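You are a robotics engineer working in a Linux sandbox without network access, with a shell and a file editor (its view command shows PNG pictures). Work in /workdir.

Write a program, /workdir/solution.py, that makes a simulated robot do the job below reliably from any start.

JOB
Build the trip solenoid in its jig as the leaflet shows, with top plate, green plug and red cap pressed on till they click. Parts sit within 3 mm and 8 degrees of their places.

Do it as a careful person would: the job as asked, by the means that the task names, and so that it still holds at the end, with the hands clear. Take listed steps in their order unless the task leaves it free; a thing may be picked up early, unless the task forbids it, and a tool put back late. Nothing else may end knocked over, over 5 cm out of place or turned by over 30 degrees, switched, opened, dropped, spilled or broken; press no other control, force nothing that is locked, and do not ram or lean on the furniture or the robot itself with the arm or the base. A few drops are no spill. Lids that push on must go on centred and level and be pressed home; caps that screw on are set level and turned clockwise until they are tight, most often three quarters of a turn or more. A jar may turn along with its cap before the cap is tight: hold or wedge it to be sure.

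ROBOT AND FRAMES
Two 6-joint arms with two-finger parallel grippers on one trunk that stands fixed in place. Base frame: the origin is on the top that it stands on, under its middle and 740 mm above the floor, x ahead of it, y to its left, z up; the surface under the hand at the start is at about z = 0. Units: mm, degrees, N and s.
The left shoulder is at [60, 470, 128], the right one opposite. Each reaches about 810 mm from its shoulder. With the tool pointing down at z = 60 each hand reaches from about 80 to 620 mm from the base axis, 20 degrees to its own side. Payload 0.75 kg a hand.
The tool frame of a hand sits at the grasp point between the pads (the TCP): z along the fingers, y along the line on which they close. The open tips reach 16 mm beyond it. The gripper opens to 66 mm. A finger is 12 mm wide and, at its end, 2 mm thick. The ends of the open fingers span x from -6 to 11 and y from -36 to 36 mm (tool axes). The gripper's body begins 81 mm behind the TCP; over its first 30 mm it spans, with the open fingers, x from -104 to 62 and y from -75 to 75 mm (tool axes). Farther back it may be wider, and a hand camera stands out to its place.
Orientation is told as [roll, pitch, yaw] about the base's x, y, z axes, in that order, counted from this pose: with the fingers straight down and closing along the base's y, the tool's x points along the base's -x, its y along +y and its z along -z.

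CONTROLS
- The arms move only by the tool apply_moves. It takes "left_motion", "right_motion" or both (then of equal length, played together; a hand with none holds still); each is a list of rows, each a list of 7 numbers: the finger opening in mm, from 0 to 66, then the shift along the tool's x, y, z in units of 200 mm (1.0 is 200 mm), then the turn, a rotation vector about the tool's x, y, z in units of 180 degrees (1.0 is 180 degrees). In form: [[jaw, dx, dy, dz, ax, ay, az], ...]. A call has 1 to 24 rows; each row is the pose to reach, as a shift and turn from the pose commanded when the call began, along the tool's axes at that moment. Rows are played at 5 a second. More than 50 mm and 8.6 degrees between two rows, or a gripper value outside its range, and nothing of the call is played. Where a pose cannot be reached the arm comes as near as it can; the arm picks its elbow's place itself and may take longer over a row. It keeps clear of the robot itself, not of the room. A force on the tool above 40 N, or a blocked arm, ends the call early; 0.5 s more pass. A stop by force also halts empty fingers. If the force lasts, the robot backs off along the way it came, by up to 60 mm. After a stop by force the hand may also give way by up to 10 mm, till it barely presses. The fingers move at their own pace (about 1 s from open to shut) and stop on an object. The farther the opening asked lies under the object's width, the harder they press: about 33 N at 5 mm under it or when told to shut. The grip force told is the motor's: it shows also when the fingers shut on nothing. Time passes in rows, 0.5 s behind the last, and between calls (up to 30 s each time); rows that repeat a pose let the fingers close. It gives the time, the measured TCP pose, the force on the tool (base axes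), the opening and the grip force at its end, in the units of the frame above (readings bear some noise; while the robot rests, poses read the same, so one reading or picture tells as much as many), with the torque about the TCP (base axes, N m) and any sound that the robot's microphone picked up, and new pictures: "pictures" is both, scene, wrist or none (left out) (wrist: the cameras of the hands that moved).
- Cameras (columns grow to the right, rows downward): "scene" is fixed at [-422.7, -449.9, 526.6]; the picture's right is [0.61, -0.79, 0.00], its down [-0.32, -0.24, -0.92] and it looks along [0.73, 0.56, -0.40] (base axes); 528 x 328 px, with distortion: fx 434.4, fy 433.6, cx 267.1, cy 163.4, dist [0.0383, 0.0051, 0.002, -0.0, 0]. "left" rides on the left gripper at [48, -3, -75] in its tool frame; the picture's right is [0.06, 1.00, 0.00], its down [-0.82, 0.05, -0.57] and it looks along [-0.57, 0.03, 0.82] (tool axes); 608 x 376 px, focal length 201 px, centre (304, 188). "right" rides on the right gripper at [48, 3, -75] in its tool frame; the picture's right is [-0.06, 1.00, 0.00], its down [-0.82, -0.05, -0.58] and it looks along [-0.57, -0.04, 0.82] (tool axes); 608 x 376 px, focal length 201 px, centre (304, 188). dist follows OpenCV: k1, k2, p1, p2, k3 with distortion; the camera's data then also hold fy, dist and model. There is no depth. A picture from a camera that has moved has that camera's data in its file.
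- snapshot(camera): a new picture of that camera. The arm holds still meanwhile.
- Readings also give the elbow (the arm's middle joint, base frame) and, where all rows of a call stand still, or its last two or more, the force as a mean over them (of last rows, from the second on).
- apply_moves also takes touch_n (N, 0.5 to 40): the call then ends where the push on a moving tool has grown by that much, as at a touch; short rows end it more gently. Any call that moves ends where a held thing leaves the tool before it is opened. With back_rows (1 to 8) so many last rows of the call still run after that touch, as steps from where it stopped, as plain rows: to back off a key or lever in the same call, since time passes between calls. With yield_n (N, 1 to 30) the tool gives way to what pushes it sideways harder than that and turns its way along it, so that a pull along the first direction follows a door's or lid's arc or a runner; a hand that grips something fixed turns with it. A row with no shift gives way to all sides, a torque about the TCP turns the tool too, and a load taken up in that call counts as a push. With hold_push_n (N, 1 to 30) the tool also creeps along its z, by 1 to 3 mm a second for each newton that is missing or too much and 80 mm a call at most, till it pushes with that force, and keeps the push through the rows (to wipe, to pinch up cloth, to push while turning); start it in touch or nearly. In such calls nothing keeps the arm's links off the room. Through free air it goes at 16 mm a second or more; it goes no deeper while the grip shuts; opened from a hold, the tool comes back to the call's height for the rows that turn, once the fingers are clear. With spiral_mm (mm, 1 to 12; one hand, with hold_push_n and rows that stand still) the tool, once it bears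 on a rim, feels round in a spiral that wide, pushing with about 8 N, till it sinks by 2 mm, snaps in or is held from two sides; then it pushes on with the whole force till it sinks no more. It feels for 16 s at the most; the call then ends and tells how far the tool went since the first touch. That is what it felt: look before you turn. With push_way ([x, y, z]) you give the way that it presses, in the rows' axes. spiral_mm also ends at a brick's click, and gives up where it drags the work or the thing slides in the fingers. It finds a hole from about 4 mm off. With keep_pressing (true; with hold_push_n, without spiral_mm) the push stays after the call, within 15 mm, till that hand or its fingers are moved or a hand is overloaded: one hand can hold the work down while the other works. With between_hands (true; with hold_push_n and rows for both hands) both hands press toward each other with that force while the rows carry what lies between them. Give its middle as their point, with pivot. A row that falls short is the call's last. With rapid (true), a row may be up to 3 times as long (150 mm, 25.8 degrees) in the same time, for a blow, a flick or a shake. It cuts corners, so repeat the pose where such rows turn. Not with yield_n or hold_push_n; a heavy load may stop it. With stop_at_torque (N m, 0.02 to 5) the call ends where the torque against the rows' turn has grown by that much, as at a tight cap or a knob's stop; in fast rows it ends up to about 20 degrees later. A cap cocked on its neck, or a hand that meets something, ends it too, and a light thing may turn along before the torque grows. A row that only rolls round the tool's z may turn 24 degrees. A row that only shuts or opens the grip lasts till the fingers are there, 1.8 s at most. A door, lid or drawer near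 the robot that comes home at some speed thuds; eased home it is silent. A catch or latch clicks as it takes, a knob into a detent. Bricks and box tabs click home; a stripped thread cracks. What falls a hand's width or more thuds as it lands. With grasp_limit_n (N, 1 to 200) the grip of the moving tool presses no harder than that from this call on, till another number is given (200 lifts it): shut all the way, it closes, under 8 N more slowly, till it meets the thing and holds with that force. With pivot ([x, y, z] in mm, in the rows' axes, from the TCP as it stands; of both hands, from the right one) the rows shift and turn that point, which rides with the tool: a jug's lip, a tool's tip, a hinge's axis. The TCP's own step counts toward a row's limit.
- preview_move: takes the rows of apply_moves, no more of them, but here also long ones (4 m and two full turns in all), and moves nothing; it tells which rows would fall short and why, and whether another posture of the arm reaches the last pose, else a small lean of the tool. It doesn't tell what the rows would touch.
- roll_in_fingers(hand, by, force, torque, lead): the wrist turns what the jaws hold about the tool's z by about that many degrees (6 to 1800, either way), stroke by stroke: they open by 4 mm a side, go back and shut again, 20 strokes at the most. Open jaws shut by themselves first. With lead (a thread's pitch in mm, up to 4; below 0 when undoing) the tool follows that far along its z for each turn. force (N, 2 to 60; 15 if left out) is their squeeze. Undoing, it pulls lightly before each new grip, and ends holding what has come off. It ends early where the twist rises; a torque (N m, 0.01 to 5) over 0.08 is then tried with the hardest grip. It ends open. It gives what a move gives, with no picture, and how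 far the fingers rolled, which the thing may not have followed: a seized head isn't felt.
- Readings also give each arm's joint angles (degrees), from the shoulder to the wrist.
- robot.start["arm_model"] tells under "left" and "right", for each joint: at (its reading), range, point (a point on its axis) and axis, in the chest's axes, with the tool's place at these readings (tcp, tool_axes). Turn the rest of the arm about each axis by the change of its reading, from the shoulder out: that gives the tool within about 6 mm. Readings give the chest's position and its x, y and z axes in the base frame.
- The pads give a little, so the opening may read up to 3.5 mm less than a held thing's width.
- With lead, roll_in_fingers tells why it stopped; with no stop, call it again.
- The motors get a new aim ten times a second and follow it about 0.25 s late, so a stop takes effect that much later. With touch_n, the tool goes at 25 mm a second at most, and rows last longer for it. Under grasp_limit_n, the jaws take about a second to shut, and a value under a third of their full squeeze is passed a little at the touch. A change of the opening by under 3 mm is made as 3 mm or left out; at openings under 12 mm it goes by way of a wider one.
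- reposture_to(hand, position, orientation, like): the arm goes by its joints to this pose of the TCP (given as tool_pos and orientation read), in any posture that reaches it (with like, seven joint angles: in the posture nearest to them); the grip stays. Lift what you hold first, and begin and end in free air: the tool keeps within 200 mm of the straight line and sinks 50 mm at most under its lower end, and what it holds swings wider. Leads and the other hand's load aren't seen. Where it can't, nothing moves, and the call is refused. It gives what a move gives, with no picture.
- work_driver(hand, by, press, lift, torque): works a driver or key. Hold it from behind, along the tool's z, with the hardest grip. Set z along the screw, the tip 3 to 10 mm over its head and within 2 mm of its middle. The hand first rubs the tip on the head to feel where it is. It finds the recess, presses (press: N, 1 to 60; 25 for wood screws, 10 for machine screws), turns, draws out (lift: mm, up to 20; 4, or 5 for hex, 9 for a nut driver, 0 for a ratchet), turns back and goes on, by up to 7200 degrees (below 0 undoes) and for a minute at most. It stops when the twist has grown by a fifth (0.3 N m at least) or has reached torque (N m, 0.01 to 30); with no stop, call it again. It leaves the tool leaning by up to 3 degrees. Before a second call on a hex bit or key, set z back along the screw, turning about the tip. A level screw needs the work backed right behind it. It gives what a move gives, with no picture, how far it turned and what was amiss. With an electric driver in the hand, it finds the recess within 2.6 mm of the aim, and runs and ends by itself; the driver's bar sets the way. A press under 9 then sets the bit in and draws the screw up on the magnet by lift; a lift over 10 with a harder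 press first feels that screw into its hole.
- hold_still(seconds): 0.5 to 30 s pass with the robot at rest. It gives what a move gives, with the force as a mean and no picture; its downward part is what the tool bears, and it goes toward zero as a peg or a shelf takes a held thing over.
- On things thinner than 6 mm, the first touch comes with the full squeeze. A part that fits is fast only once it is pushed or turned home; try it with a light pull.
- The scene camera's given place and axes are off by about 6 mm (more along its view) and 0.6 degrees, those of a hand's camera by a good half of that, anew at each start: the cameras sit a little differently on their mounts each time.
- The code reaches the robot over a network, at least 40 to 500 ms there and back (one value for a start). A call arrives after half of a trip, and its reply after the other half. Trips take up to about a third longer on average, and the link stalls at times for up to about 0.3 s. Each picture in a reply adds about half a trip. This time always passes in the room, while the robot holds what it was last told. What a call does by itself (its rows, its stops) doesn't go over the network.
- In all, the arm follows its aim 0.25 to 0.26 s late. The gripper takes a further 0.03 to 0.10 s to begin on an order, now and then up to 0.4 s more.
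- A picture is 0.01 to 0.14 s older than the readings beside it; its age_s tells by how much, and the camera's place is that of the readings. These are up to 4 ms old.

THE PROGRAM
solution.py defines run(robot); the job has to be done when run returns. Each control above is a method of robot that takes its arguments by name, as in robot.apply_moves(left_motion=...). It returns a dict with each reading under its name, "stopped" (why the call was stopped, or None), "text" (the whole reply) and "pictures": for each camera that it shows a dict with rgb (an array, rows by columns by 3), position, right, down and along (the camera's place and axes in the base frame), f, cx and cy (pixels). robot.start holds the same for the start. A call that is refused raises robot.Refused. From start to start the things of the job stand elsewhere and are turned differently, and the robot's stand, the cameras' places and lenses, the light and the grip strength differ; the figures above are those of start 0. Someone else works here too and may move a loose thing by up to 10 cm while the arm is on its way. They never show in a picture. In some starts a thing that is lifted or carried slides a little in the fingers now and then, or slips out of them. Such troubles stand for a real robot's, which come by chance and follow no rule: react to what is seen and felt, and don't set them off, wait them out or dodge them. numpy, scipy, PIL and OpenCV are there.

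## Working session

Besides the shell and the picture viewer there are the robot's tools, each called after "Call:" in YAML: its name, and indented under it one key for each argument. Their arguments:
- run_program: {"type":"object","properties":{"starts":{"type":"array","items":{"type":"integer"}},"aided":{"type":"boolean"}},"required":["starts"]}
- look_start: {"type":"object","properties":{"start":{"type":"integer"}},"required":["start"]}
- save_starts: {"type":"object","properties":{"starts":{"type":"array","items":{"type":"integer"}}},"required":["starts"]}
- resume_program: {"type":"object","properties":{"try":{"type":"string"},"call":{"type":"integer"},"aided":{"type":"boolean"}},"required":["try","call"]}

Start 0 reads:
t: 0.0
left_tool_pos: [321.2, 149.8, 230.9]
left_orientation: [0.6, 0.4, 0.0]
left_wrist_force: [-1.1, -0.4, 0.7]
left_moment: [0.01, 0.03, -0.01]
left_width: 66.0
left_grasp_force: 0.1
left_joint angles: [50.8, 11.1, 0.0, 75.1, 0.0, 94.5, 50.7]
left_elbow: [134.1, 380.1, 410.9]
right_tool_pos: [359.7, -213.7, 232.0]
right_orientation: [-0.3, 0.5, 0.1]
right_wrist_force: [0.8, -0.5, -0.6]
right_moment: [-0.05, 0.01, -0.04]
right_width: 66.0
right_grasp_force: 0.2
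right_joint angles: [40.5, 7.2, 0.0, 80.2, 0.1, 93.2, 40.4]
right_elbow: [134.0, -407.0, 417.9]
chest position: [-0.1, -0.0, 128.1]
chest axes: [[1.0, 0.0, 0.0], [0.0, 1.0, 0.0], [0.0, 0.0, 1.0]]
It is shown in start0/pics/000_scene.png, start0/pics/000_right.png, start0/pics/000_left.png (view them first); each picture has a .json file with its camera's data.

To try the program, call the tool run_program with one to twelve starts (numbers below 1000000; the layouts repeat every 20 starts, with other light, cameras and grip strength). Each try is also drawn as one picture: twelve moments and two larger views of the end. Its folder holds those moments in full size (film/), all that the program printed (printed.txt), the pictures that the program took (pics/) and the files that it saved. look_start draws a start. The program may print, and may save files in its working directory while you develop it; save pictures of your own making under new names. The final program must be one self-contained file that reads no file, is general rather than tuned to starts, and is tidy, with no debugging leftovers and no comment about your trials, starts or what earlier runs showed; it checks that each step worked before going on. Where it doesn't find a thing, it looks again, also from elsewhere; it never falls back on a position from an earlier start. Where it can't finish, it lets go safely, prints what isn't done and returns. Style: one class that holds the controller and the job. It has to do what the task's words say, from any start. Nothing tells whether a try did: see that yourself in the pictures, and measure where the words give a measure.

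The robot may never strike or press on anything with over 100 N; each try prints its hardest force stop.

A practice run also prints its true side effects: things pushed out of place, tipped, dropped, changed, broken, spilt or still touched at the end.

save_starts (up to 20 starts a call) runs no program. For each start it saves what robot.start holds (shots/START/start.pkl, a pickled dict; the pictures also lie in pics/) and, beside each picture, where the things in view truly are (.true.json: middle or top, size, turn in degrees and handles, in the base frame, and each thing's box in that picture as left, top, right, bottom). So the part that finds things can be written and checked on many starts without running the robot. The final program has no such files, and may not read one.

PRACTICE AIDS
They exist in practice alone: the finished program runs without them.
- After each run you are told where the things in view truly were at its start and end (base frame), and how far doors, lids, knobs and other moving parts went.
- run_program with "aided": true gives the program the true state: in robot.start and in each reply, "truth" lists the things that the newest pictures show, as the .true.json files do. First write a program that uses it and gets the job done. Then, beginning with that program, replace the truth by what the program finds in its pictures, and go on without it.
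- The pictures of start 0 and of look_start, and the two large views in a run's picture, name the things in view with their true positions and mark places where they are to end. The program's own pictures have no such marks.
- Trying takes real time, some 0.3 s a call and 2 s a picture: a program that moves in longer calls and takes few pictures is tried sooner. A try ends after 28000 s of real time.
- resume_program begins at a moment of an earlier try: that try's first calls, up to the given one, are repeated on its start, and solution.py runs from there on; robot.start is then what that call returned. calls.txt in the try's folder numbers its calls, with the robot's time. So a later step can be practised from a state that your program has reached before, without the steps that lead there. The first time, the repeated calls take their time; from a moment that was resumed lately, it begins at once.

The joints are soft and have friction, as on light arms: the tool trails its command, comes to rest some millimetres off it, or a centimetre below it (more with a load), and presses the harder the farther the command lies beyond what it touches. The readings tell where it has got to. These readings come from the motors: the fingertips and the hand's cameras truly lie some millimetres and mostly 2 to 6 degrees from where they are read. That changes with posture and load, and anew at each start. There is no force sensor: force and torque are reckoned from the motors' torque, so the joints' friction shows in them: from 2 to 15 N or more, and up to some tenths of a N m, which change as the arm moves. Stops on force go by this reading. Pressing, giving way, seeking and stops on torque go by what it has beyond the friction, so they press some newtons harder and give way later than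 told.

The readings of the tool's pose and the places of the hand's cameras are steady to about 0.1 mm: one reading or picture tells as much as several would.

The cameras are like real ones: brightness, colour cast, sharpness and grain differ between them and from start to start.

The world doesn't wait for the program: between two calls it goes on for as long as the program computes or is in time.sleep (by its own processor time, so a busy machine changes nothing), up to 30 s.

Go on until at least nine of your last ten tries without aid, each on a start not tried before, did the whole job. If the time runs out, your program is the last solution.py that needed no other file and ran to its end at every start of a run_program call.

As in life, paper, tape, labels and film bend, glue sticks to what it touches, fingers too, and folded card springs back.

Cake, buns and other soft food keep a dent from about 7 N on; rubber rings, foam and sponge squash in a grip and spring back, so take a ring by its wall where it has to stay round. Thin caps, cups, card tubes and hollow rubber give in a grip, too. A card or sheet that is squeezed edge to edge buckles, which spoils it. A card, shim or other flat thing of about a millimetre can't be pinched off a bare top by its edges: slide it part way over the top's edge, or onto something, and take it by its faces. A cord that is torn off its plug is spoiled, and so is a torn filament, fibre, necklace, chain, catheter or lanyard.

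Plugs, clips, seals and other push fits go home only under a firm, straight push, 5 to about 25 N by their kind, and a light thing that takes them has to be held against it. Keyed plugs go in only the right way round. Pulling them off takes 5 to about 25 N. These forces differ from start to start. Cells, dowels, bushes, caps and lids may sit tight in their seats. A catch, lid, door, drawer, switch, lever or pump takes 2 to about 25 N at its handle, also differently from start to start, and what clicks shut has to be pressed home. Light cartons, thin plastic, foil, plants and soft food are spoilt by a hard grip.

```bash
cd /workdir; ls -laR . | head -50; cat start0/pics/*.json; nproc; free -g; python3 -c "import cv2, scipy, numpy; print(cv2.__version__, scipy.__version__, numpy.__version__)"
```

```text
.:
total 16
drwxr-xr-x  4 agent agent 4096 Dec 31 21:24 .
drwxr-xr-x 22 root  root  4096 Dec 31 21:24 ..
drwxr-xr-x  2 agent agent 4096 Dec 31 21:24 pics
drwxr-xr-x  3 agent agent 4096 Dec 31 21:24 start0

./pics:
total 8
drwxr-xr-x 2 agent agent 4096 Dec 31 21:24 .
drwxr-xr-x 4 agent agent 4096 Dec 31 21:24 ..

./start0:
total 12
drwxr-xr-x 3 agent agent 4096 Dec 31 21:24 .
drwxr-xr-x 4 agent agent 4096 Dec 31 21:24 ..
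drwxr-xr-x 2 agent agent 4096 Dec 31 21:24 pics

./start0/pics:
total 840
drwxr-xr-x 2 agent agent   4096 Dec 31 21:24 .
drwxr-xr-x 3 agent agent   4096 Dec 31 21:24 ..
-rw-r--r-- 1 agent agent    193 Jan  1  1970 000_left.json
-rw-r--r-- 1 agent agent 286948 Jan  1  1970 000_left.png
-rw-r--r-- 1 agent agent    198 Jan  1  1970 000_right.json
-rw-r--r-- 1 agent agent 311393 Jan  1  1970 000_right.png
-rw-r--r-- 1 agent agent    271 Jan  1  1970 000_scene.json
-rw-r--r-- 1 agent agent 231091 Jan  1  1970 000_scene.png
{"position": [273.4, 146.6, 305.6], "right": [-0.0611, 0.9981, 0.0088], "down": [0.82, 0.0451, 0.5706], "along": [0.5692, 0.0421, -0.8211], "f": 201.1, "cx": 304.0, "cy": 188.0, "age_s": 0.046}{"position": [312.4, -211.2, 307.4], "right": [0.0565, 0.9984, -0.0073], "down": [0.8208, -0.0423, 0.5697], "along": [0.5685, -0.0382, -0.8218], "f": 201.1, "cx": 304.0, "cy": 188.0, "age_s": 0.024}{"position": [-422.7, -449.9, 526.6], "right": [0.6093, -0.7929, 0.0], "down": [-0.3167, -0.2434, -0.9168], "along": [0.7269, 0.5586, -0.3994], "f": 434.4, "cx": 267.1, "cy": 163.4, "fy": 433.6, "dist": [0.0383, 0.0051, 0.002, -0.0, 0], "model": "radial", "age_s": 0.091}2
               total        used        free      shared  buff/cache   available
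Mem:               3           0           3           0           0           3
Swap:              0           0           0
4.12.0 1.16.1 2.3.5
```

View /workdir/start0/pics/000_scene.png

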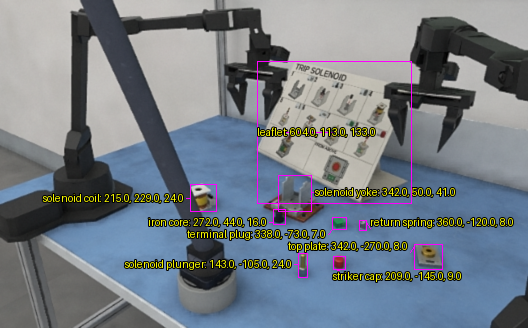

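View /workdir/start0/pics/000_right.png

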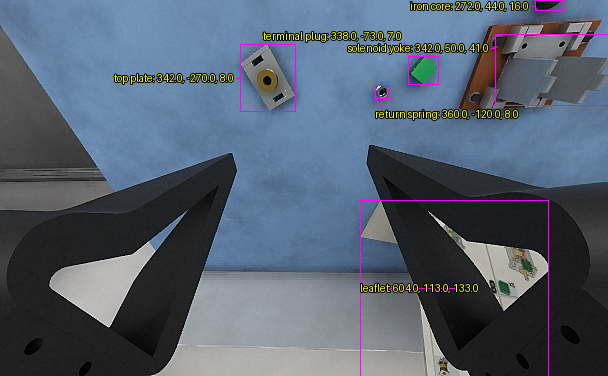

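View /workdir/start0/pics/000_left.png

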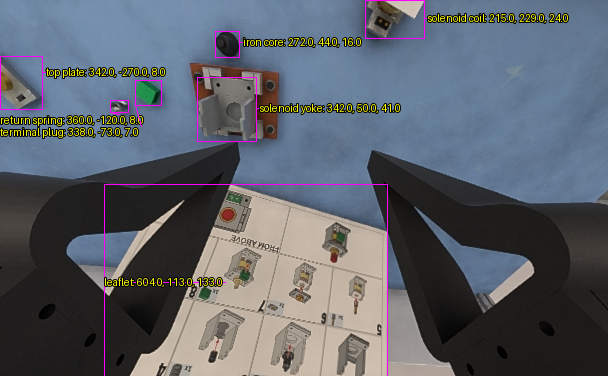

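Call:
save_starts:
  starts: [0,1,2,3,4,5,6,7,8,9,10,11,12,13,14,15,16,17,18,19]

```text
shots/0: start.pkl, pics/000_scene.true.json, pics/000_right.true.json, pics/000_left.true.json
shots/1: start.pkl, pics/000_scene.true.json, pics/000_right.true.json, pics/000_left.true.json
shots/2: start.pkl, pics/000_scene.true.json, pics/000_right.true.json, pics/000_left.true.json
shots/3: start.pkl, pics/000_scene.true.json, pics/000_right.true.json, pics/000_left.true.json
shots/4: start.pkl, pics/000_scene.true.json, pics/000_right.true.json, pics/000_left.true.json
shots/5: start.pkl, pics/000_scene.true.json, pics/000_right.true.json, pics/000_left.true.json
shots/6: start.pkl, pics/000_scene.true.json, pics/000_right.true.json, pics/000_left.true.json
shots/7: start.pkl, pics/000_scene.true.json, pics/000_right.true.json, pics/000_left.true.json
shots/8: start.pkl, pics/000_scene.true.json, pics/000_right.true.json, pics/000_left.true.json
shots/9: start.pkl, pics/000_scene.true.json, pics/000_right.true.json, pics/000_left.true.json
shots/10: start.pkl, pics/000_scene.true.json, pics/000_right.true.json, pics/000_left.true.json
shots/11: start.pkl, pics/000_scene.true.json, pics/000_right.true.json, pics/000_left.true.json
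shots/12: start.pkl, pics/000_scene.true.json, pics/000_right.true.json, pics/000_left.true.json
shots/13: start.pkl, pics/000_scene.true.json, pics/000_right.true.json, pics/000_left.true.json
shots/14: start.pkl, pics/000_scene.true.json, pics/000_right.true.json, pics/000_left.true.json
shots/15: start.pkl, pics/000_scene.true.json, pics/000_right.true.json, pics/000_left.true.json
shots/16: start.pkl, pics/000_scene.true.json, pics/000_right.true.json, pics/000_left.true.json
shots/17: start.pkl, pics/000_scene.true.json, pics/000_right.true.json, pics/000_left.true.json
shots/18: start.pkl, pics/000_scene.true.json, pics/000_right.true.json, pics/000_left.true.json
shots/19: start.pkl, pics/000_scene.true.json, pics/000_right.true.json, pics/000_left.true.json
```

Call:
look_start:
  start: 1

```text
t: 0.0
left_tool_pos: [289.1, 28.8, 229.5]
left_orientation: [0.7, 0.4, -0.1]
left_wrist_force: [-0.1, -0.2, 0.4]
left_moment: [0.03, 0.0, -0.01]
left_width: 66.0
left_grasp_force: 0.0
left_joint angles: [62.5, 32.4, 0.0, 42.2, 0.0, 106.3, 62.4]
left_elbow: [157.2, 283.0, 349.9]
right_tool_pos: [330.9, -323.0, 282.6]
right_orientation: [-0.3, 0.4, 0.1]
right_wrist_force: [-0.5, 0.2, 0.2]
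right_moment: [0.05, 0.02, 0.02]
right_width: 66.0
right_grasp_force: 0.1
right_joint angles: [28.5, -8.6, 0.0, 89.2, 0.0, 99.9, 28.3]
right_elbow: [72.0, -463.1, 434.0]
chest position: [-0.0, 0.1, 128.0]
chest axes: [[1.0, 0.0, 0.0], [0.0, 1.0, 0.0], [0.0, 0.0, 1.0]]
pictures: runs/002_start1/pics/000_scene.png, runs/002_start1/pics/000_right.png, runs/002_start1/pics/000_left.png
```

```bash
cd /workdir; cat shots/0/pics/000_scene.true.json; echo; cat shots/0/pics/000_left.true.json; echo; python3 -c "
import pickle
d=pickle.load(open('shots/0/start.pkl','rb'))
for k,v in d.items():
    if k=='pictures':
        for c,p in v.items(): print(c,{a:(b if a!='rgb' else b.shape) for a,b in p.items()})
    else: print(k,repr(v))
"
```

```text
{"time_s": 0.0, "things": [{"name": "iron core", "centre": [272.0, 44.0, 16.0], "size": [26.0, 26.0, 31.0], "yaw": -66.0, "tilt": 0, "foot_top_z": [0.0, 31.0], "box": [273, 209, 285, 224]}, {"name": "return spring", "centre": [360.0, -120.0, 8.0], "size": [14.0, 14.0, 16.0], "yaw": -20.0, "tilt": 0, "foot_top_z": [0.0, 16.0], "box": [359, 220, 366, 230]}, {"name": "solenoid coil", "centre": [215.0, 229.0, 24.0], "size": [42.0, 60.0, 48.0], "yaw": 73.0, "tilt": 0, "foot_top_z": [0.0, 48.0], "box": [190, 184, 216, 211]}, {"name": "solenoid plunger", "centre": [143.0, -105.0, 24.0], "size": [16.0, 16.0, 48.0], "yaw": 98.0, "tilt": 0, "foot_top_z": [0.0, 48.0], "box": [298, 253, 307, 277]}, {"name": "top plate", "centre": [342.0, -270.0, 8.0], "size": [66.0, 42.0, 16.0], "yaw": 27.0, "tilt": 0, "foot_top_z": [0.0, 16.0], "box": [414, 244, 442, 269]}, {"name": "terminal plug", "centre": [338.0, -73.0, 7.0], "size": [22.0, 13.0, 22.0], "yaw": -34.0, "tilt": 90, "foot_top_z": [0.0, 13.0], "box": [332, 217, 346, 229]}, {"name": "striker cap",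 "centre": [209.0, -145.0, 9.0], "size": [20.0, 20.0, 18.0], "yaw": 147.0, "tilt": 0, "foot_top_z": [0.0, 18.0], "box": [333, 256, 345, 269]}, {"name": "solenoid yoke", "centre": [342.0, 50.0, 41.0], "size": [54.0, 67.0, 65.0], "yaw": -90.0, "tilt": 0, "foot_top_z": [8.0, 73.0], "box": [278, 175, 311, 211]}, {"name": "leaflet", "centre": [604.0, 113.0, 133.0], "size": [420.0, 193.0, 265.0], "yaw": -105.0, "tilt": 0, "foot_top_z": [0.0, 265.0], "box": [257, 61, 411, 203]}]}
{"time_s": 0.0, "things": [{"name": "iron core", "centre": [272.0, 44.0, 16.0], "size": [26.0, 26.0, 31.0], "yaw": -66.0, "tilt": 0, "foot_top_z": [0.0, 31.0], "box": [215, 31, 239, 57]}, {"name": "return spring", "centre": [360.0, -120.0, 8.0], "size": [14.0, 14.0, 16.0], "yaw": -20.0, "tilt": 0, "foot_top_z": [0.0, 16.0], "box": [110, 100, 128, 112]}, {"name": "solenoid coil", "centre": [215.0, 229.0, 24.0], "size": [42.0, 60.0, 48.0], "yaw": 73.0, "tilt": 0, "foot_top_z": [0.0, 48.0], "box": [365, 0, 424, 38]}, {"name": "solenoid plunger", "centre": [143.0, -105.0, 24.0], "size": [16.0, 16.0, 48.0], "yaw": 98.0, "tilt": 0, "foot_top_z": [0.0, 48.0]}, {"name": "top plate", "centre": [342.0, -270.0, 8.0], "size": [66.0, 42.0, 16.0], "yaw": 27.0, "tilt": 0, "foot_top_z": [0.0, 16.0], "box": [0, 56, 42, 109]}, {"name": "terminal plug", "centre": [338.0, -73.0, 7.0], "size": [22.0, 13.0, 22.0], "yaw": -34.0, "tilt": 90, "foot_top_z": [0.0, 13.0], "box": [135, 80, 161, 105]}, {"name": "striker cap", "centre": [209.0, -145.0, 9.0], "size": [20.0, 20.0, 18.0], "yaw": 147.0, "tilt": 0, "foot_top_z": [0.0, 18.0]}, {"name": "solenoid yoke", "centre": [342.0, 50.0, 41.0], "size": [54.0, 67.0, 65.0], "yaw": -90.0, "tilt": 0, "foot_top_z": [8.0, 73.0], "box": [197, 77, 256, 141]}, {"name": "leaflet", "centre": [604.0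, 113.0, 133.0], "size": [420.0, 193.0, 265.0], "yaw": -105.0, "tilt": 0, "foot_top_z": [0.0, 265.0], "box": [104, 184, 387, 376]}]}
stopped None
text 't: 0.0\nleft_tool_pos: [321.2, 149.8, 230.9]\nleft_orientation: [0.6, 0.4, 0.0]\nleft_wrist_force: [-1.1, -0.4, 0.7]\nleft_moment: [0.01, 0.03, -0.01]\nleft_width: 66.0\nleft_grasp_force: 0.1\nleft_joint angles: [50.8, 11.1, 0.0, 75.1, 0.0, 94.5, 50.7]\nleft_elbow: [134.1, 380.1, 410.9]\nright_tool_pos: [359.7, -213.7, 232.0]\nright_orientation: [-0.3, 0.5, 0.1]\nright_wrist_force: [0.8, -0.5, -0.6]\nright_moment: [-0.05, 0.01, -0.04]\nright_width: 66.0\nright_grasp_force: 0.2\nright_joint angles: [40.5, 7.2, 0.0, 80.2, 0.1, 93.2, 40.4]\nright_elbow: [134.0, -407.0, 417.9]\nchest position: [-0.1, -0.0, 128.1]\nchest axes: [[1.0, 0.0, 0.0], [0.0, 1.0, 0.0], [0.0, 0.0, 1.0]]'
t 0.0
left_tool_pos [321.2, 149.8, 230.9]
left_orientation [0.6, 0.4, 0.0]
left_wrist_force [-1.1, -0.4, 0.7]
left_moment [0.01, 0.03, -0.01]
left_width 66.0
left_grasp_force 0.1
left_joint angles [50.8, 11.1, 0.0, 75.1, 0.0, 94.5, 50.7]
left_elbow [134.1, 380.1, 410.9]
right_tool_pos [359.7, -213.7, 232.0]
right_orientation [-0.3, 0.5, 0.1]
right_wrist_force [0.8, -0.5, -0.6]
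right_moment [-0.05, 0.01, -0.04]
right_width 66.0
right_grasp_force 0.2
right_joint angles [40.5, 7.2, 0.0, 80.2, 0.1, 93.2, 40.4]
right_elbow [134.0, -407.0, 417.9]
chest position [-0.1, -0.0, 128.1]
chest axes [[1.0, 0.0, 0.0], [0.0, 1.0, 0.0], [0.0, 0.0, 1.0]]
scene {'position': array([-422.7, -449.9,  526.6]), 'right': array([ 0.6093, -0.7929,  0.    ]), 'down': array([-0.3167, -0.2434, -0.9168]), 'along': array([ 0.7269,  0.5586, -0.3994]), 'f': 434.4, 'cx': 267.1, 'cy': 163.4, 'fy': 433.6, 'dist': array([ 0.0383,  0.0051,  0.002 , -0.    ,  0.    ]), 'model': 'radial', 'age_s': 0.091, 'rgb': (328, 528, 3)}
right {'position': array([ 312.4, -211.2,  307.4]), 'right': array([ 0.0565,  0.9984, -0.0073]), 'down': array([ 0.8208, -0.0423,  0.5697]), 'along': array([ 0.5685, -0.0382, -0.8218]), 'f': 201.1, 'cx': 304.0, 'cy': 188.0, 'age_s': 0.024, 'rgb': (376, 608, 3)}
left {'position': array([273.4, 146.6, 305.6]), 'right': array([-0.0611,  0.9981,  0.0088]), 'down': array([0.82  , 0.0451, 0.5706]), 'along': array([ 0.5692,  0.0421, -0.8211]), 'f': 201.1, 'cx': 304.0, 'cy': 188.0, 'age_s': 0.046, 'rgb': (376, 608, 3)}
arm_model {'left': {'at': [50.77, 11.12, 0.0, 75.13, -0.01, 94.48, 50.69], 'range': [[-175.0, 175.0], [-104.0, 70.0], [0.0, 0.0], [2.0, 178.0], [-175.0, 175.0], [-105.0, 126.0], [-175.0, 175.0]], 'point': [[60.0, 470.0, -48.0], [60.0, 470.0, 0.0], [60.0, 470.0, 0.0], [133.5, 379.9, 282.9], [259.8, 225.3, 296.0], [322.9, 148.0, 302.6], [322.0, 149.1, 197.8]], 'axis': [[0.0, 0.0, -1.0], [0.7746, 0.6324, 0.0], [0.0, 0.0, 0.0], [0.7746, 0.6324, 0.0], [-0.6311, 0.773, -0.0655], [0.7746, 0.6324, 0.0001], [0.0079, -0.0098, 0.9999]], 'slides': [False, False, False, False, False, False, False], 'tcp': [321.4, 150.0, 102.8], 'tool_axes': [[-1.0, 0.0006, 0.0071], [0.0007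, 1.0, 0.0098], [-0.0071, 0.0098, -0.9999]]}, 'right': {'at': [40.53, 7.22, 0.0, 80.19, 0.09, 93.2, 40.4], 'range': [[-175.0, 175.0], [-104.0, 70.0], [0.0, 0.0], [2.0, 178.0], [-175.0, 175.0], [-105.0, 126.0], [-175.0, 175.0]], 'point': [[60.0, -470.0, -48.0], [60.0, -470.0, 0.0], [60.0, -470.0, 0.0], [133.6, -407.1, 290.2], [285.5, -277.3, 299.2], [361.4, -212.4, 303.7], [360.4, -213.0, 199.0]], 'axis': [[0.0, 0.0, 1.0], [-0.6498, 0.7601, 0.0], [0.0, 0.0, 0.0], [-0.6498, 0.7601, 0.0], [0.7593, 0.6491, 0.0451], [-0.6499, 0.7601, 0.0016], [-0.0093, -0.0058, -0.9999]], 'slides': [False, False, False, False, False, False, False], 'tcp': [359.6, -213.5, 104.0], 'tool_axes': [[-1.0, -0.0015, 0.0085], [-0.0015, 1.0, -0.0058], [-0.0085, -0.0058, -0.9999]]}}
```

```bash
cd /workdir; python3 -c "
import json,glob
for s in range(20):
    th={}
    for c in ['scene','left','right']:
        j=json.load(open(f'shots/{s}/pics/000_{c}.true.json'))
        for t in (j if isinstance(j,list) else j.get('things',j)):
            th[t['name']]=t
    print(s)
    for n in sorted(th):
        t=th[n]; print('   ',{k:v for k,v in t.items() if k not in('box',)})
" | head -150
```

```text
0
    {'name': 'iron core', 'centre': [272.0, 44.0, 16.0], 'size': [26.0, 26.0, 31.0], 'yaw': -66.0, 'tilt': 0, 'foot_top_z': [0.0, 31.0]}
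    {'name': 'leaflet', 'centre': [604.0, 113.0, 133.0], 'size': [420.0, 193.0, 265.0], 'yaw': -105.0, 'tilt': 0, 'foot_top_z': [0.0, 265.0]}
    {'name': 'return spring', 'centre': [360.0, -120.0, 8.0], 'size': [14.0, 14.0, 16.0], 'yaw': -20.0, 'tilt': 0, 'foot_top_z': [0.0, 16.0]}
    {'name': 'solenoid coil', 'centre': [215.0, 229.0, 24.0], 'size': [42.0, 60.0, 48.0], 'yaw': 73.0, 'tilt': 0, 'foot_top_z': [0.0, 48.0]}
    {'name': 'solenoid plunger', 'centre': [143.0, -105.0, 24.0], 'size': [16.0, 16.0, 48.0], 'yaw': 98.0, 'tilt': 0, 'foot_top_z': [0.0, 48.0]}
    {'name': 'solenoid yoke', 'centre': [342.0, 50.0, 41.0], 'size': [54.0, 67.0, 65.0], 'yaw': -90.0, 'tilt': 0, 'foot_top_z': [8.0, 73.0]}
    {'name': 'striker cap', 'centre': [209.0, -145.0, 9.0], 'size': [20.0, 20.0, 18.0], 'yaw': 147.0, 'tilt': 0, 'foot_top_z': [0.0, 18.0]}
    {'name': 'terminal plug', 'centre': [338.0, -73.0, 7.0], 'size': [22.0, 13.0, 22.0], 'yaw': -34.0, 'tilt': 90, 'foot_top_z': [0.0, 13.0]}
    {'name': 'top plate', 'centre': [342.0, -270.0, 8.0], 'size': [66.0, 42.0, 16.0], 'yaw': 27.0, 'tilt': 0, 'foot_top_z': [0.0, 16.0]}
1
    {'name': 'iron core', 'centre': [322.0, -225.0, 16.0], 'size': [26.0, 26.0, 31.0], 'yaw': 76.0, 'tilt': 0, 'foot_top_z': [0.0, 31.0]}
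    {'name': 'leaflet', 'centre': [580.0, -152.0, 133.0], 'size': [420.0, 193.0, 265.0], 'yaw': -90.0, 'tilt': 0, 'foot_top_z': [0.0, 265.0]}
    {'name': 'return spring', 'centre': [451.0, -54.0, 8.0], 'size': [14.0, 14.0, 16.0], 'yaw': 118.0, 'tilt': 0, 'foot_top_z': [0.0, 16.0]}
    {'name': 'solenoid coil', 'centre': [393.0, -152.0, 24.0], 'size': [42.0, 60.0, 48.0], 'yaw': -98.0, 'tilt': 0, 'foot_top_z': [0.0, 48.0]}
    {'name': 'solenoid plunger', 'centre': [454.0, 47.0, 24.0], 'size': [16.0, 16.0, 48.0], 'yaw': -45.0, 'tilt': 0, 'foot_top_z': [0.0, 48.0]}
    {'name': 'solenoid yoke', 'centre': [342.0, -50.0, 41.0], 'size': [54.0, 67.0, 65.0], 'yaw': -90.0, 'tilt': 0, 'foot_top_z': [8.0, 73.0]}
    {'name': 'striker cap', 'centre': [203.0, -162.0, 9.0], 'size': [20.0, 20.0, 18.0], 'yaw': 32.0, 'tilt': 0, 'foot_top_z': [0.0, 18.0]}
    {'name': 'terminal plug', 'centre': [300.0, -323.0, 7.0], 'size': [22.0, 13.0, 22.0], 'yaw': 109.0, 'tilt': 90, 'foot_top_z': [0.0, 13.0]}
    {'name': 'top plate', 'centre': [282.0, 68.0, 8.0], 'size': [66.0, 42.0, 16.0], 'yaw': 133.0, 'tilt': 0, 'foot_top_z': [0.0, 16.0]}
2
    {'name': 'iron core', 'centre': [110.0, 66.0, 16.0], 'size': [26.0, 26.0, 31.0], 'yaw': -39.0, 'tilt': 0, 'foot_top_z': [0.0, 31.0]}
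    {'name': 'leaflet', 'centre': [443.0, 58.0, 133.0], 'size': [420.0, 193.0, 265.0], 'yaw': -85.0, 'tilt': 0, 'foot_top_z': [0.0, 265.0]}
    {'name': 'return spring', 'centre': [201.0, -65.0, 8.0], 'size': [14.0, 14.0, 16.0], 'yaw': 69.0, 'tilt': 0, 'foot_top_z': [0.0, 16.0]}
    {'name': 'solenoid coil', 'centre': [150.0, 153.0, 24.0], 'size': [42.0, 60.0, 48.0], 'yaw': -83.0, 'tilt': 0, 'foot_top_z': [0.0, 48.0]}
    {'name': 'solenoid plunger', 'centre': [130.0, -40.0, 24.0], 'size': [16.0, 16.0, 48.0], 'yaw': 27.0, 'tilt': 0, 'foot_top_z': [0.0, 48.0]}
    {'name': 'solenoid yoke', 'centre': [192.0, 50.0, 41.0], 'size': [54.0, 67.0, 65.0], 'yaw': -90.0, 'tilt': 0, 'foot_top_z': [8.0, 73.0]}
    {'name': 'striker cap', 'centre': [279.0, -60.0, 9.0], 'size': [20.0, 20.0, 18.0], 'yaw': -19.0, 'tilt': 0, 'foot_top_z': [0.0, 18.0]}
    {'name': 'terminal plug', 'centre': [69.0, -135.0, 7.0], 'size': [22.0, 13.0, 22.0], 'yaw': 129.0, 'tilt': 90, 'foot_top_z': [0.0, 13.0]}
    {'name': 'top plate', 'centre': [174.0, -142.0, 8.0], 'size': [66.0, 42.0, 16.0], 'yaw': -160.0, 'tilt': 0, 'foot_top_z': [0.0, 16.0]}
3
    {'name': 'iron core', 'centre': [149.0, 104.0, 16.0], 'size': [26.0, 26.0, 31.0], 'yaw': 14.0, 'tilt': 0, 'foot_top_z': [0.0, 31.0]}
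    {'name': 'leaflet', 'centre': [572.0, 102.0, 133.0], 'size': [420.0, 193.0, 265.0], 'yaw': -88.0, 'tilt': 0, 'foot_top_z': [0.0, 265.0]}
    {'name': 'return spring', 'centre': [337.0, 121.0, 8.0], 'size': [14.0, 14.0, 16.0], 'yaw': -165.0, 'tilt': 0, 'foot_top_z': [0.0, 16.0]}
    {'name': 'solenoid coil', 'centre': [312.0, 199.0, 24.0], 'size': [42.0, 60.0, 48.0], 'yaw': 176.0, 'tilt': 0, 'foot_top_z': [0.0, 48.0]}
    {'name': 'solenoid plunger', 'centre': [293.0, 130.0, 24.0], 'size': [16.0, 16.0, 48.0], 'yaw': 119.0, 'tilt': 0, 'foot_top_z': [0.0, 48.0]}
    {'name': 'solenoid yoke', 'centre': [342.0, 50.0, 41.0], 'size': [54.0, 67.0, 65.0], 'yaw': -90.0, 'tilt': 0, 'foot_top_z': [8.0, 73.0]}
    {'name': 'striker cap', 'centre': [417.0, 191.0, 9.0], 'size': [20.0, 20.0, 18.0], 'yaw': -47.0, 'tilt': 0, 'foot_top_z': [0.0, 18.0]}
    {'name': 'terminal plug', 'centre': [274.0, -36.0, 7.0], 'size': [22.0, 13.0, 22.0], 'yaw': 30.0, 'tilt': 90, 'foot_top_z': [0.0, 13.0]}
    {'name': 'top plate', 'centre': [105.0, -124.0, 8.0], 'size': [66.0, 42.0, 16.0], 'yaw': -163.0, 'tilt': 0, 'foot_top_z': [0.0, 16.0]}
4
    {'name': 'iron core', 'centre': [179.0, 149.0, 16.0], 'size': [26.0, 26.0, 31.0], 'yaw': 39.0, 'tilt': 0, 'foot_top_z': [0.0, 31.0]}
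    {'name': 'leaflet', 'centre': [470.0, 108.0, 133.0], 'size': [420.0, 193.0, 265.0], 'yaw': -86.0, 'tilt': 0, 'foot_top_z': [0.0, 265.0]}
    {'name': 'return spring', 'centre': [130.0, -70.0, 8.0], 'size': [14.0, 14.0, 16.0], 'yaw': -1.0, 'tilt': 0, 'foot_top_z': [0.0, 16.0]}
    {'name': 'solenoid coil', 'centre': [194.0, 274.0, 24.0], 'size': [42.0, 60.0, 48.0], 'yaw': -114.0, 'tilt': 0, 'foot_top_z': [0.0, 48.0]}
    {'name': 'solenoid plunger', 'centre': [287.0, -105.0, 24.0], 'size': [16.0, 16.0, 48.0], 'yaw': -133.0, 'tilt': 0, 'foot_top_z': [0.0, 48.0]}
    {'name': 'solenoid yoke', 'centre': [242.0, 50.0, 41.0], 'size': [54.0, 67.0, 65.0], 'yaw': -90.0, 'tilt': 0, 'foot_top_z': [8.0, 73.0]}
    {'name': 'striker cap', 'centre': [315.0, 45.0, 9.0], 'size': [20.0, 20.0, 18.0], 'yaw': -74.0, 'tilt': 0, 'foot_top_z': [0.0, 18.0]}
    {'name': 'terminal plug', 'centre': [249.0, 146.0, 7.0], 'size': [22.0, 13.0, 22.0], 'yaw': -174.0, 'tilt': 90, 'foot_top_z': [0.0, 13.0]}
    {'name': 'top plate', 'centre': [196.0, -123.0, 8.0], 'size': [66.0, 42.0, 16.0], 'yaw': -7.0, 'tilt': 0, 'foot_top_z': [0.0, 16.0]}
5
    {'name': 'iron core', 'centre': [373.0, 36.0, 16.0], 'size': [26.0, 26.0, 31.0], 'yaw': -145.0, 'tilt': 0, 'foot_top_z': [0.0, 31.0]}
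    {'name': 'leaflet', 'centre': [567.0, 101.0, 133.0], 'size': [420.0, 193.0, 265.0], 'yaw': -101.0, 'tilt': 0, 'foot_top_z': [0.0, 265.0]}
    {'name': 'return spring', 'centre': [189.0, 315.0, 8.0], 'size': [14.0, 14.0, 16.0], 'yaw': 73.0, 'tilt': 0, 'foot_top_z': [0.0, 16.0]}
    {'name': 'solenoid coil', 'centre': [249.0, -24.0, 24.0], 'size': [42.0, 60.0, 48.0], 'yaw': -160.0, 'tilt': 0, 'foot_top_z': [0.0, 48.0]}
    {'name': 'solenoid plunger', 'centre': [356.0, -138.0, 24.0], 'size': [16.0, 16.0, 48.0], 'yaw': 170.0, 'tilt': 0, 'foot_top_z': [0.0, 48.0]}
    {'name': 'solenoid yoke', 'centre': [292.0, 100.0, 41.0], 'size': [54.0, 67.0, 65.0], 'yaw': -90.0, 'tilt': 0, 'foot_top_z': [8.0, 73.0]}
    {'name': 'striker cap', 'centre': [144.0, -157.0, 9.0], 'size': [20.0, 20.0, 18.0], 'yaw': 36.0, 'tilt': 0, 'foot_top_z': [0.0, 18.0]}
    {'name': 'terminal plug', 'centre': [301.0, -156.0, 7.0], 'size': [22.0, 13.0, 22.0], 'yaw': 43.0, 'tilt': 90, 'foot_top_z': [0.0, 13.0]}
    {'name': 'top plate', 'centre': [355.0, -65.0, 8.0], 'size': [66.0, 42.0, 16.0], 'yaw': 74.0, 'tilt': 0, 'foot_top_z': [0.0, 16.0]}
6
    {'name': 'iron core', 'centre': [348.0, -21.0, 16.0], 'size': [26.0, 26.0, 31.0], 'yaw': 105.0, 'tilt': 0, 'foot_top_z': [0.0, 31.0]}
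    {'name': 'leaflet', 'centre': [550.0, -17.0, 133.0], 'size': [420.0, 193.0, 265.0], 'yaw': -90.0, 'tilt': 0, 'foot_top_z': [0.0, 265.0]}
    {'name': 'return spring', 'centre': [146.0, 73.0, 8.0], 'size': [14.0, 14.0, 16.0], 'yaw': -129.0, 'tilt': 0, 'foot_top_z': [0.0, 16.0]}
    {'name': 'solenoid coil', 'centre': [201.0, 176.0, 24.0], 'size': [42.0, 60.0, 48.0], 'yaw': 112.0, 'tilt': 0, 'foot_top_z': [0.0, 48.0]}
    {'name': 'solenoid plunger', 'centre': [313.0, 231.0, 24.0], 'size': [16.0, 16.0, 48.0], 'yaw': -156.0, 'tilt': 0, 'foot_top_z': [0.0, 48.0]}
    {'name': 'solenoid yoke', 'centre': [292.0, 50.0, 41.0], 'size': [54.0, 67.0, 65.0], 'yaw': -90.0, 'tilt': 0, 'foot_top_z': [8.0, 73.0]}
    {'name': 'striker cap', 'centre': [200.0, -10.0, 9.0], 'size': [20.0, 20.0, 18.0], 'yaw': -29.0, 'tilt': 0, 'foot_top_z': [0.0, 18.0]}
    {'name': 'terminal plug', 'centre': [253.0, -62.0, 7.0], 'size': [22.0, 13.0, 22.0], 'yaw': 168.0, 'tilt': 90, 'foot_top_z': [0.0, 13.0]}
    {'name': 'top plate', 'centre': [216.0, -147.0, 8.0], 'size': [66.0, 42.0, 16.0], 'yaw': 154.0, 'tilt': 0, 'foot_top_z': [0.0, 16.0]}
7
    {'name': 'iron core', 'centre': [152.0, -17.0, 16.0], 'size': [26.0, 26.0, 31.0], 'yaw': 154.0, 'tilt': 0, 'foot_top_z': [0.0, 31.0]}
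    {'name': 'leaflet', 'centre': [587.0, -4.0, 133.0], 'size': [420.0, 193.0, 265.0], 'yaw': -85.0, 'tilt': 0, 'foot_top_z': [0.0, 265.0]}
    {'name': 'return spring', 'centre': [414.0, 336.0, 8.0], 'size': [14.0, 14.0, 16.0], 'yaw': -41.0, 'tilt': 0, 'foot_top_z': [0.0, 16.0]}
    {'name': 'solenoid coil', 'centre': [155.0, 91.0, 24.0], 'size': [42.0, 60.0, 48.0], 'yaw': 127.0, 'tilt': 0, 'foot_top_z': [0.0, 48.0]}
    {'name': 'solenoid plunger', 'centre': [420.0, 50.0, 24.0], 'size': [16.0, 16.0, 48.0], 'yaw': 151.0, 'tilt': 0, 'foot_top_z': [0.0, 48.0]}
    {'name': 'solenoid yoke', 'centre': [342.0, 50.0, 41.0], 'size': [54.0, 67.0, 65.0], 'yaw': -90.0, 'tilt': 0, 'foot_top_z': [8.0, 73.0]}
    {'name': 'striker cap', 'centre': [234.0, -74.0, 9.0], 'size': [20.0, 20.0, 18.0], 'yaw': -47.0, 'tilt': 0, 'foot_top_z': [0.0, 18.0]}
    {'name': 'terminal plug', 'centre': [313.0, 147.0, 7.0], 'size': [22.0, 13.0, 22.0], 'yaw': -69.0, 'tilt': 90, 'foot_top_z': [0.0, 13.0]}
    {'name': 'top plate', 'centre': [375.0, -103.0, 8.0], 'size': [66.0, 42.0, 16.0], 'yaw': 34.0, 'tilt': 0, 'foot_top_z': [0.0, 16.0]}
8
    {'name': 'iron core', 'centre': [105.0, 74.0, 16.0], 'size': [26.0, 26.0, 31.0], 'yaw': 6.0, 'tilt': 0, 'foot_top_z': [0.0, 31.0]}
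    {'name': 'leaflet', 'centre': [556.0, -40.0, 133.0], 'size': [420.0, 193.0, 265.0], 'yaw': -79.0, 'tilt': 0, 'foot_top_z': [0.0, 265.0]}
    {'name': 'return spring', 'centre': [217.0, 147.0, 8.0], 'size': [14.0, 14.0, 16.0], 'yaw': 126.0, 'tilt': 0, 'foot_top_z': [0.0, 16.0]}
    {'name': 'solenoid coil', 'centre': [265.0, 254.0, 24.0], 'size': [42.0, 60.0, 48.0], 'yaw': -72.0, 'tilt': 0, 'foot_top_z': [0.0, 48.0]}
    {'name': 'solenoid plunger', 'centre': [133.0, -150.0, 24.0], 'size': [16.0, 16.0, 48.0], 'yaw': 41.0, 'tilt': 0, 'foot_top_z': [0.0, 48.0]}
    {'name': 'solenoid yoke', 'centre': [292.0, 0.0, 41.0], 'size': [54.0, 67.0, 65.0], 'yaw': -90.0, 'tilt': 0, 'foot_top_z': [8.0, 73.0]}
    {'name': 'striker cap', 'centre': [303.0, -203.0, 9.0], 'size': [20.0, 20.0, 18.0], 'yaw': 47.0, 'tilt': 0, 'foot_top_z': [0.0, 18.0]}
    {'name': 'terminal plug', 'centre': [211.0, 81.0, 7.0], 'size': [22.0, 13.0, 22.0], 'yaw': 49.0, 'tilt': 90, 'foot_top_z': [0.0, 13.0]}
    {'name': 'top plate', 'centre': [323.0, -111.0, 8.0], 'size': [66.0, 42.0, 16.0], 'yaw': 71.0, 'tilt': 0, 'foot_top_z': [0.0, 16.0]}
9
    {'name': 'iron core', 'centre': [385.0, 138.0, 16.0], 'size': [26.0, 26.0, 31.0], 'yaw': 114.0, 'tilt': 0, 'foot_top_z': [0.0, 31.0]}
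    {'name': 'leaflet', 'centre': [615.0, 59.0, 133.0], 'size': [420.0, 193.0, 265.0], 'yaw': -100.0, 'tilt': 0, 'foot_top_z': [0.0, 265.0]}
    {'name': 'return spring', 'centre': [244.0, 110.0, 8.0], 'size': [14.0, 14.0, 16.0], 'yaw': 8.0, 'tilt': 0, 'foot_top_z': [0.0, 16.0]}
    {'name': 'solenoid coil', 'centre': [403.0, 216.0, 24.0], 'size': [42.0, 60.0, 48.0], 'yaw': 111.0, 'tilt': 0, 'foot_top_z': [0.0, 48.0]}
    {'name': 'solenoid plunger', 'centre': [329.0, -101.0, 24.0], 'size': [16.0, 16.0, 48.0], 'yaw': 144.0, 'tilt': 0, 'foot_top_z': [0.0, 48.0]}
    {'name': 'solenoid yoke', 'centre': [342.0, 50.0, 41.0], 'size': [54.0, 67.0, 65.0], 'yaw': -90.0, 'tilt': 0, 'foot_top_z': [8.0, 73.0]}
    {'name': 'striker cap', 'centre': [316.0, -153.0, 9.0], 'size': [20.0, 20.0, 18.0], 'yaw': -153.0, 'tilt': 0, 'foot_top_z': [0.0, 18.0]}
    {'name': 'terminal plug', 'centre': [198.0, -207.0, 7.0], 'size': [22.0, 13.0, 22.0], 'yaw': 141.0, 'tilt': 90, 'foot_top_z': [0.0, 13.0]}
    {'name': 'top plate', 'centre': [405.0, -116.0, 8.0], 'size': [66.0, 42.0, 16.0], 'yaw': -81.0, 'tilt': 0, 'foot_top_z': [0.0, 16.0]}
10
    {'name': 'iron core', 'centre': [394.0, 145.0, 16.0], 'size': [26.0, 26.0, 31.0], 'yaw': 83.0, 'tilt': 0, 'foot_top_z': [0.0, 31.0]}
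    {'name': 'leaflet', 'centre': [540.0, 65.0, 133.0], 'size': [420.0, 193.0, 265.0], 'yaw': -94.0, 'tilt': 0, 'foot_top_z': [0.0, 265.0]}
    {'name': 'return spring', 'centre': [299.0, 371.0, 8.0], 'size': [14.0, 14.0, 16.0], 'yaw': 137.0, 'tilt': 0, 'foot_top_z': [0.0, 16.0]}
    {'name': 'solenoid coil', 'centre': [133.0, 211.0, 24.0], 'size': [42.0, 60.0, 48.0], 'yaw': 111.0, 'tilt': 0, 'foot_top_z': [0.0, 48.0]}
    {'name': 'solenoid plunger', 'centre': [294.0, 251.0, 24.0], 'size': [16.0, 16.0, 48.0], 'yaw': 31.0, 'tilt': 0, 'foot_top_z': [0.0, 48.0]}
    {'name': 'solenoid yoke', 'centre': [292.0, 100.0, 41.0], 'size': [54.0, 67.0, 65.0], 'yaw': -90.0, 'tilt': 0, 'foot_top_z': [8.0, 73.0]}
    {'name': 'striker cap', 'centre': [274.0, -228.0, 9.0], 'size': [20.0, 20.0, 18.0], 'yaw': 133.0, 'tilt': 0, 'foot_top_z': [0.0, 18.0]}
    {'name': 'terminal plug', 'centre': [166.0, 117.0, 7.0], 'size': [22.0, 13.0, 22.0], 'yaw': -2.0, 'tilt': 90, 'foot_top_z': [0.0, 13.0]}
    {'name': 'top plate', 'centre': [155.0, 38.0, 8.0], 'size': [66.0, 42.0, 16.0], 'yaw': 106.0, 'tilt': 0, 'foot_top_z': [0.0, 16.0]}
11
    {'name': 'iron core', 'centre': [255.0, 126.0, 16.0], 'size': [26.0, 26.0, 31.0], 'yaw': -3.0, 'tilt': 0, 'foot_top_z': [0.0, 31.0]}
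    {'name': 'leaflet', 'centre': [612.0, 115.0, 133.0], 'size': [420.0, 193.0, 265.0], 'yaw': -74.0, 'tilt': 0, 'foot_top_z': [0.0, 265.0]}
    {'name': 'return spring', 'centre': [376.0, 297.0, 8.0], 'size': [14.0, 14.0, 16.0], 'yaw': -54.0, 'tilt': 0, 'foot_top_z': [0.0, 16.0]}
    {'name': 'solenoid coil', 'centre': [326.0, 229.0, 24.0], 'size': [42.0, 60.0, 48.0], 'yaw': -180.0, 'tilt': 0, 'foot_top_z': [0.0, 48.0]}
    {'name': 'solenoid plunger', 'centre': [280.0, 194.0, 24.0], 'size': [16.0, 16.0, 48.0], 'yaw': 11.0, 'tilt': 0, 'foot_top_z': [0.0, 48.0]}
    {'name': 'solenoid yoke', 'centre': [342.0, 100.0, 41.0], 'size': [54.0, 67.0, 65.0], 'yaw': -90.0, 'tilt': 0, 'foot_top_z': [8.0, 73.0]}
    {'name': 'striker cap', 'centre': [271.0, 54.0, 9.0], 'size': [20.0, 20.0, 18.0], 'yaw': -86.0, 'tilt': 0, 'foot_top_z': [0.0, 18.0]}
    {'name': 'terminal plug', 'centre': [202.0, 24.0, 7.0], 'size': [22.0, 13.0, 22.0], 'yaw': -168.0, 'tilt': 90, 'foot_top_z': [0.0, 13.0]}
    {'name': 'top plate', 'centre': [402.0, -42.0, 8.0], 'size': [66.0, 42.0, 16.0], 'yaw': -159.0, 'tilt': 0, 'foot_top_z': [0.0, 16.0]}
12
    {'name': 'iron core', 'centre': [361.0, 92.0, 16.0], 'size': [26.0, 26.0, 31.0], 'yaw': -15.0, 'tilt': 0, 'foot_top_z': [0.0, 31.0]}
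    {'name': 'leaflet', 'centre': [594.0, -81.0, 133.0], 'size': [420.0, 193.0, 265.0], 'yaw': -91.0, 'tilt': 0, 'foot_top_z': [0.0, 265.0]}
    {'name': 'return spring', 'centre': [284.0, -49.0, 8.0], 'size': [14.0, 14.0, 16.0], 'yaw': -177.0, 'tilt': 0, 'foot_top_z': [0.0, 16.0]}
    {'name': 'solenoid coil', 'centre': [380.0, 185.0, 24.0], 'size': [42.0, 60.0, 48.0], 'yaw': -142.0, 'tilt': 0, 'foot_top_z': [0.0, 48.0]}
    {'name': 'solenoid plunger', 'centre': [276.0, 112.0, 24.0], 'size': [16.0, 16.0, 48.0], 'yaw': -126.0, 'tilt': 0, 'foot_top_z': [0.0, 48.0]}
    {'name': 'solenoid yoke', 'centre': [342.0, -50.0, 41.0], 'size': [54.0, 67.0, 65.0], 'yaw': -90.0, 'tilt': 0, 'foot_top_z': [8.0, 73.0]}
    {'name': 'striker cap', 'centre': [168.0, -189.0, 9.0], 'size': [20.0, 20.0, 18.0], 'yaw': 5.0, 'tilt': 0, 'foot_top_z': [0.0, 18.0]}
    {'name': 'terminal plug', 'centre': [355.0, -260.0, 7.0], 'size': [22.0, 13.0, 22.0], 'yaw': -36.0, 'tilt': 90, 'foot_top_z': [0.0, 13.0]}
    {'name': 'top plate', 'centre': [128.0, -261.0, 8.0], 'size': [66.0, 42.0, 16.0], 'yaw': -29.0, 'tilt': 0, 'foot_top_z': [0.0, 16.0]}
13
    {'name': 'iron core', 'centre': [204.0, 187.0, 16.0], 'size': [26.0, 26.0, 31.0], 'yaw': 54.0, 'tilt': 0, 'foot_top_z': [0.0, 31.0]}
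    {'name': 'leaflet', 'centre': [492.0, 141.0, 133.0], 'size': [420.0, 193.0, 265.0], 'yaw': -84.0, 'tilt': 0, 'foot_top_z': [0.0, 265.0]}
    {'name': 'return spring', 'centre': [162.0, -102.0, 8.0], 'size': [14.0, 14.0, 16.0], 'yaw': -108.0, 'tilt': 0, 'foot_top_z': [0.0, 16.0]}
    {'name': 'solenoid coil', 'centre': [286.0, 210.0, 24.0], 'size': [42.0, 60.0, 48.0], 'yaw': 86.0, 'tilt': 0, 'foot_top_z': [0.0, 48.0]}
    {'name': 'solenoid plunger', 'centre': [8.0, 116.0, 24.0], 'size': [16.0, 16.0, 48.0], 'yaw': 135.0, 'tilt': 0, 'foot_top_z': [0.0, 48.0]}
    {'name': 'striker cap', 'centre': [110.0, 123.0, 9.0], 'size': [20.0, 20.0, 18.0], 'yaw': 58.0, 'tilt': 0, 'foot_top_z': [0.0, 18.0]}
    {'name': 'terminal plug', 'centre': [320.0, 91.0, 7.0], 'size': [22.0, 13.0, 22.0], 'yaw': -29.0, 'tilt': 90, 'foot_top_z': [0.0, 13.0]}
    {'name': 'top plate', 'centre': [300.0, -105.0, 8.0], 'size': [66.0, 42.0, 16.0], 'yaw': -121.0, 'tilt': 0, 'foot_top_z': [0.0, 16.0]}
14
    {'name': 'iron core', 'centre': [422.0, -39.0, 16.0], 'size': [26.0, 26.0, 31.0], 'yaw': 72.0, 'tilt': 0, 'foot_top_z': [0.0, 31.0]}
    {'name': 'leaflet', 'centre': [594.0, -23.0, 133.0], 'size': [420.0, 193.0, 265.0], 'yaw': -97.0, 'tilt': 0, 'foot_top_z': [0.0, 265.0]}
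    {'name': 'return spring', 'centre': [281.0, -146.0, 8.0], 'size': [14.0, 14.0, 16.0], 'yaw': 19.0, 'tilt': 0, 'foot_top_z': [0.0, 16.0]}
    {'name': 'solenoid coil', 'centre': [389.0, 183.0, 24.0], 'size': [42.0, 60.0, 48.0], 'yaw': -37.0, 'tilt': 0, 'foot_top_z': [0.0, 48.0]}
    {'name': 'solenoid plunger', 'centre': [211.0, -190.0, 24.0], 'size': [16.0, 16.0, 48.0], 'yaw': -82.0, 'tilt': 0, 'foot_top_z': [0.0, 48.0]}
    {'name': 'solenoid yoke', 'centre': [342.0, -100.0, 41.0], 'size': [54.0, 67.0, 65.0], 'yaw': -90.0, 'tilt': 0, 'foot_top_z': [8.0, 73.0]}
    {'name': 'striker cap', 'centre': [430.0, -325.0, 9.0], 'size': [20.0, 20.0, 18.0], 'yaw': 29.0, 'tilt': 0, 'foot_top_z': [0.0, 18.0]}
    {'name': 'terminal plug', 'centre': [267.0, -392.0, 7.0], 'size': [22.0, 13.0, 22.0], 'yaw': -96.0, 'tilt': 90, 'foot_top_z': [0.0, 13.0]}
    {'name': 'top plate', 'centre': [429.0, -410.0, 8.0], 'size': [66.0, 42.0, 16.0], 'yaw': 167.0, 'tilt': 0, 'foot_top_z': [0.0, 16.0]}
15Exception ignored on flushing sys.stdout:
BrokenPipeError: [Errno 32] Broken pipe
```

```bash
cd /workdir; python3 -c "
from PIL import Image
ims=[Image.open(f'shots/{s}/pics/000_scene.png') for s in range(20)]
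W,H=ims[0].size
for k in range(2):
  M=Image.new('RGB',(W*3,H*4))
  for i,im in enumerate(ims[k*10:k*10+10]): M.paste(im,((i%3)*W,(i//3)*H))
  M.save(f'pics/scenes{k}.png')
"; ls runs/* runs/*/*; python3 - <<'E'
import json
for s in range(15,20):
    th={}
    for c in ['scene','left','right']:
        j=json.load(open(f'/workdir/shots/{s}/pics/000_{c}.true.json'))
        for t in j['things']: th[t['name']]=t
    print(s, {n[-7:]:(t['centre'][:2],t['yaw']) for n,t in sorted(th.items())})
E
```

```text
runs/002_start1:
pics

runs/002_start1/pics:
000_left.json
000_left.png
000_right.json
000_right.png
000_scene.json
000_scene.png
15 {'on core': ([106.0, -14.0], -18.0), 'leaflet': ([509.0, 108.0], -82.0), ' spring': ([227.0, 64.0], -14.0), 'id coil': ([303.0, 205.0], 76.0), 'plunger': ([385.0, -168.0], 13.0), 'id yoke': ([292.0, 0.0], -90.0), 'ker cap': ([490.0, -197.0], -16.0), 'al plug': ([293.0, 89.0], 104.0), 'p plate': ([193.0, -108.0], 5.0)}
16 {'on core': ([181.0, 285.0], -70.0), ' spring': ([360.0, 198.0], 119.0), 'id coil': ([398.0, 453.0], 42.0), 'plunger': ([452.0, 171.0], 124.0), 'ker cap': ([158.0, -102.0], -113.0), 'al plug': ([426.0, -214.0], -31.0), 'p plate': ([274.0, -17.0], -103.0)}
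17 {'on core': ([121.0, 1.0], -112.0), 'leaflet': ([452.0, -3.0], -107.0), ' spring': ([165.0, -81.0], -177.0), 'id coil': ([121.0, 72.0], -50.0), 'plunger': ([180.0, -30.0], -102.0), 'id yoke': ([242.0, 50.0], -90.0), 'ker cap': ([144.0, -129.0], -177.0), 'al plug': ([254.0, -30.0], -166.0), 'p plate': ([215.0, -139.0], 180.0)}
18 {'on core': ([238.0, -14.0], 37.0), 'leaflet': ([588.0, 15.0], -82.0), ' spring': ([328.0, 173.0], -121.0), 'id coil': ([266.0, 147.0], 121.0), 'plunger': ([285.0, -135.0], 27.0), 'id yoke': ([342.0, 50.0], -90.0), 'ker cap': ([280.0, -75.0], 97.0), 'al plug': ([189.0, 98.0], 60.0), 'p plate': ([397.0, -65.0], -32.0)}
19 {'on core': ([111.0, -153.0], 78.0), 'leaflet': ([456.0, -125.0], -83.0), ' spring': ([183.0, -160.0], 127.0), 'id coil': ([95.0, 138.0], -85.0), 'plunger': ([301.0, -119.0], -52.0), 'id yoke': ([242.0, -100.0], -90.0), 'ker cap': ([191.0, -271.0], 53.0), 'al plug': ([174.0, -339.0], -1.0), 'p plate': ([244.0, -210.0], 177.0)}
```

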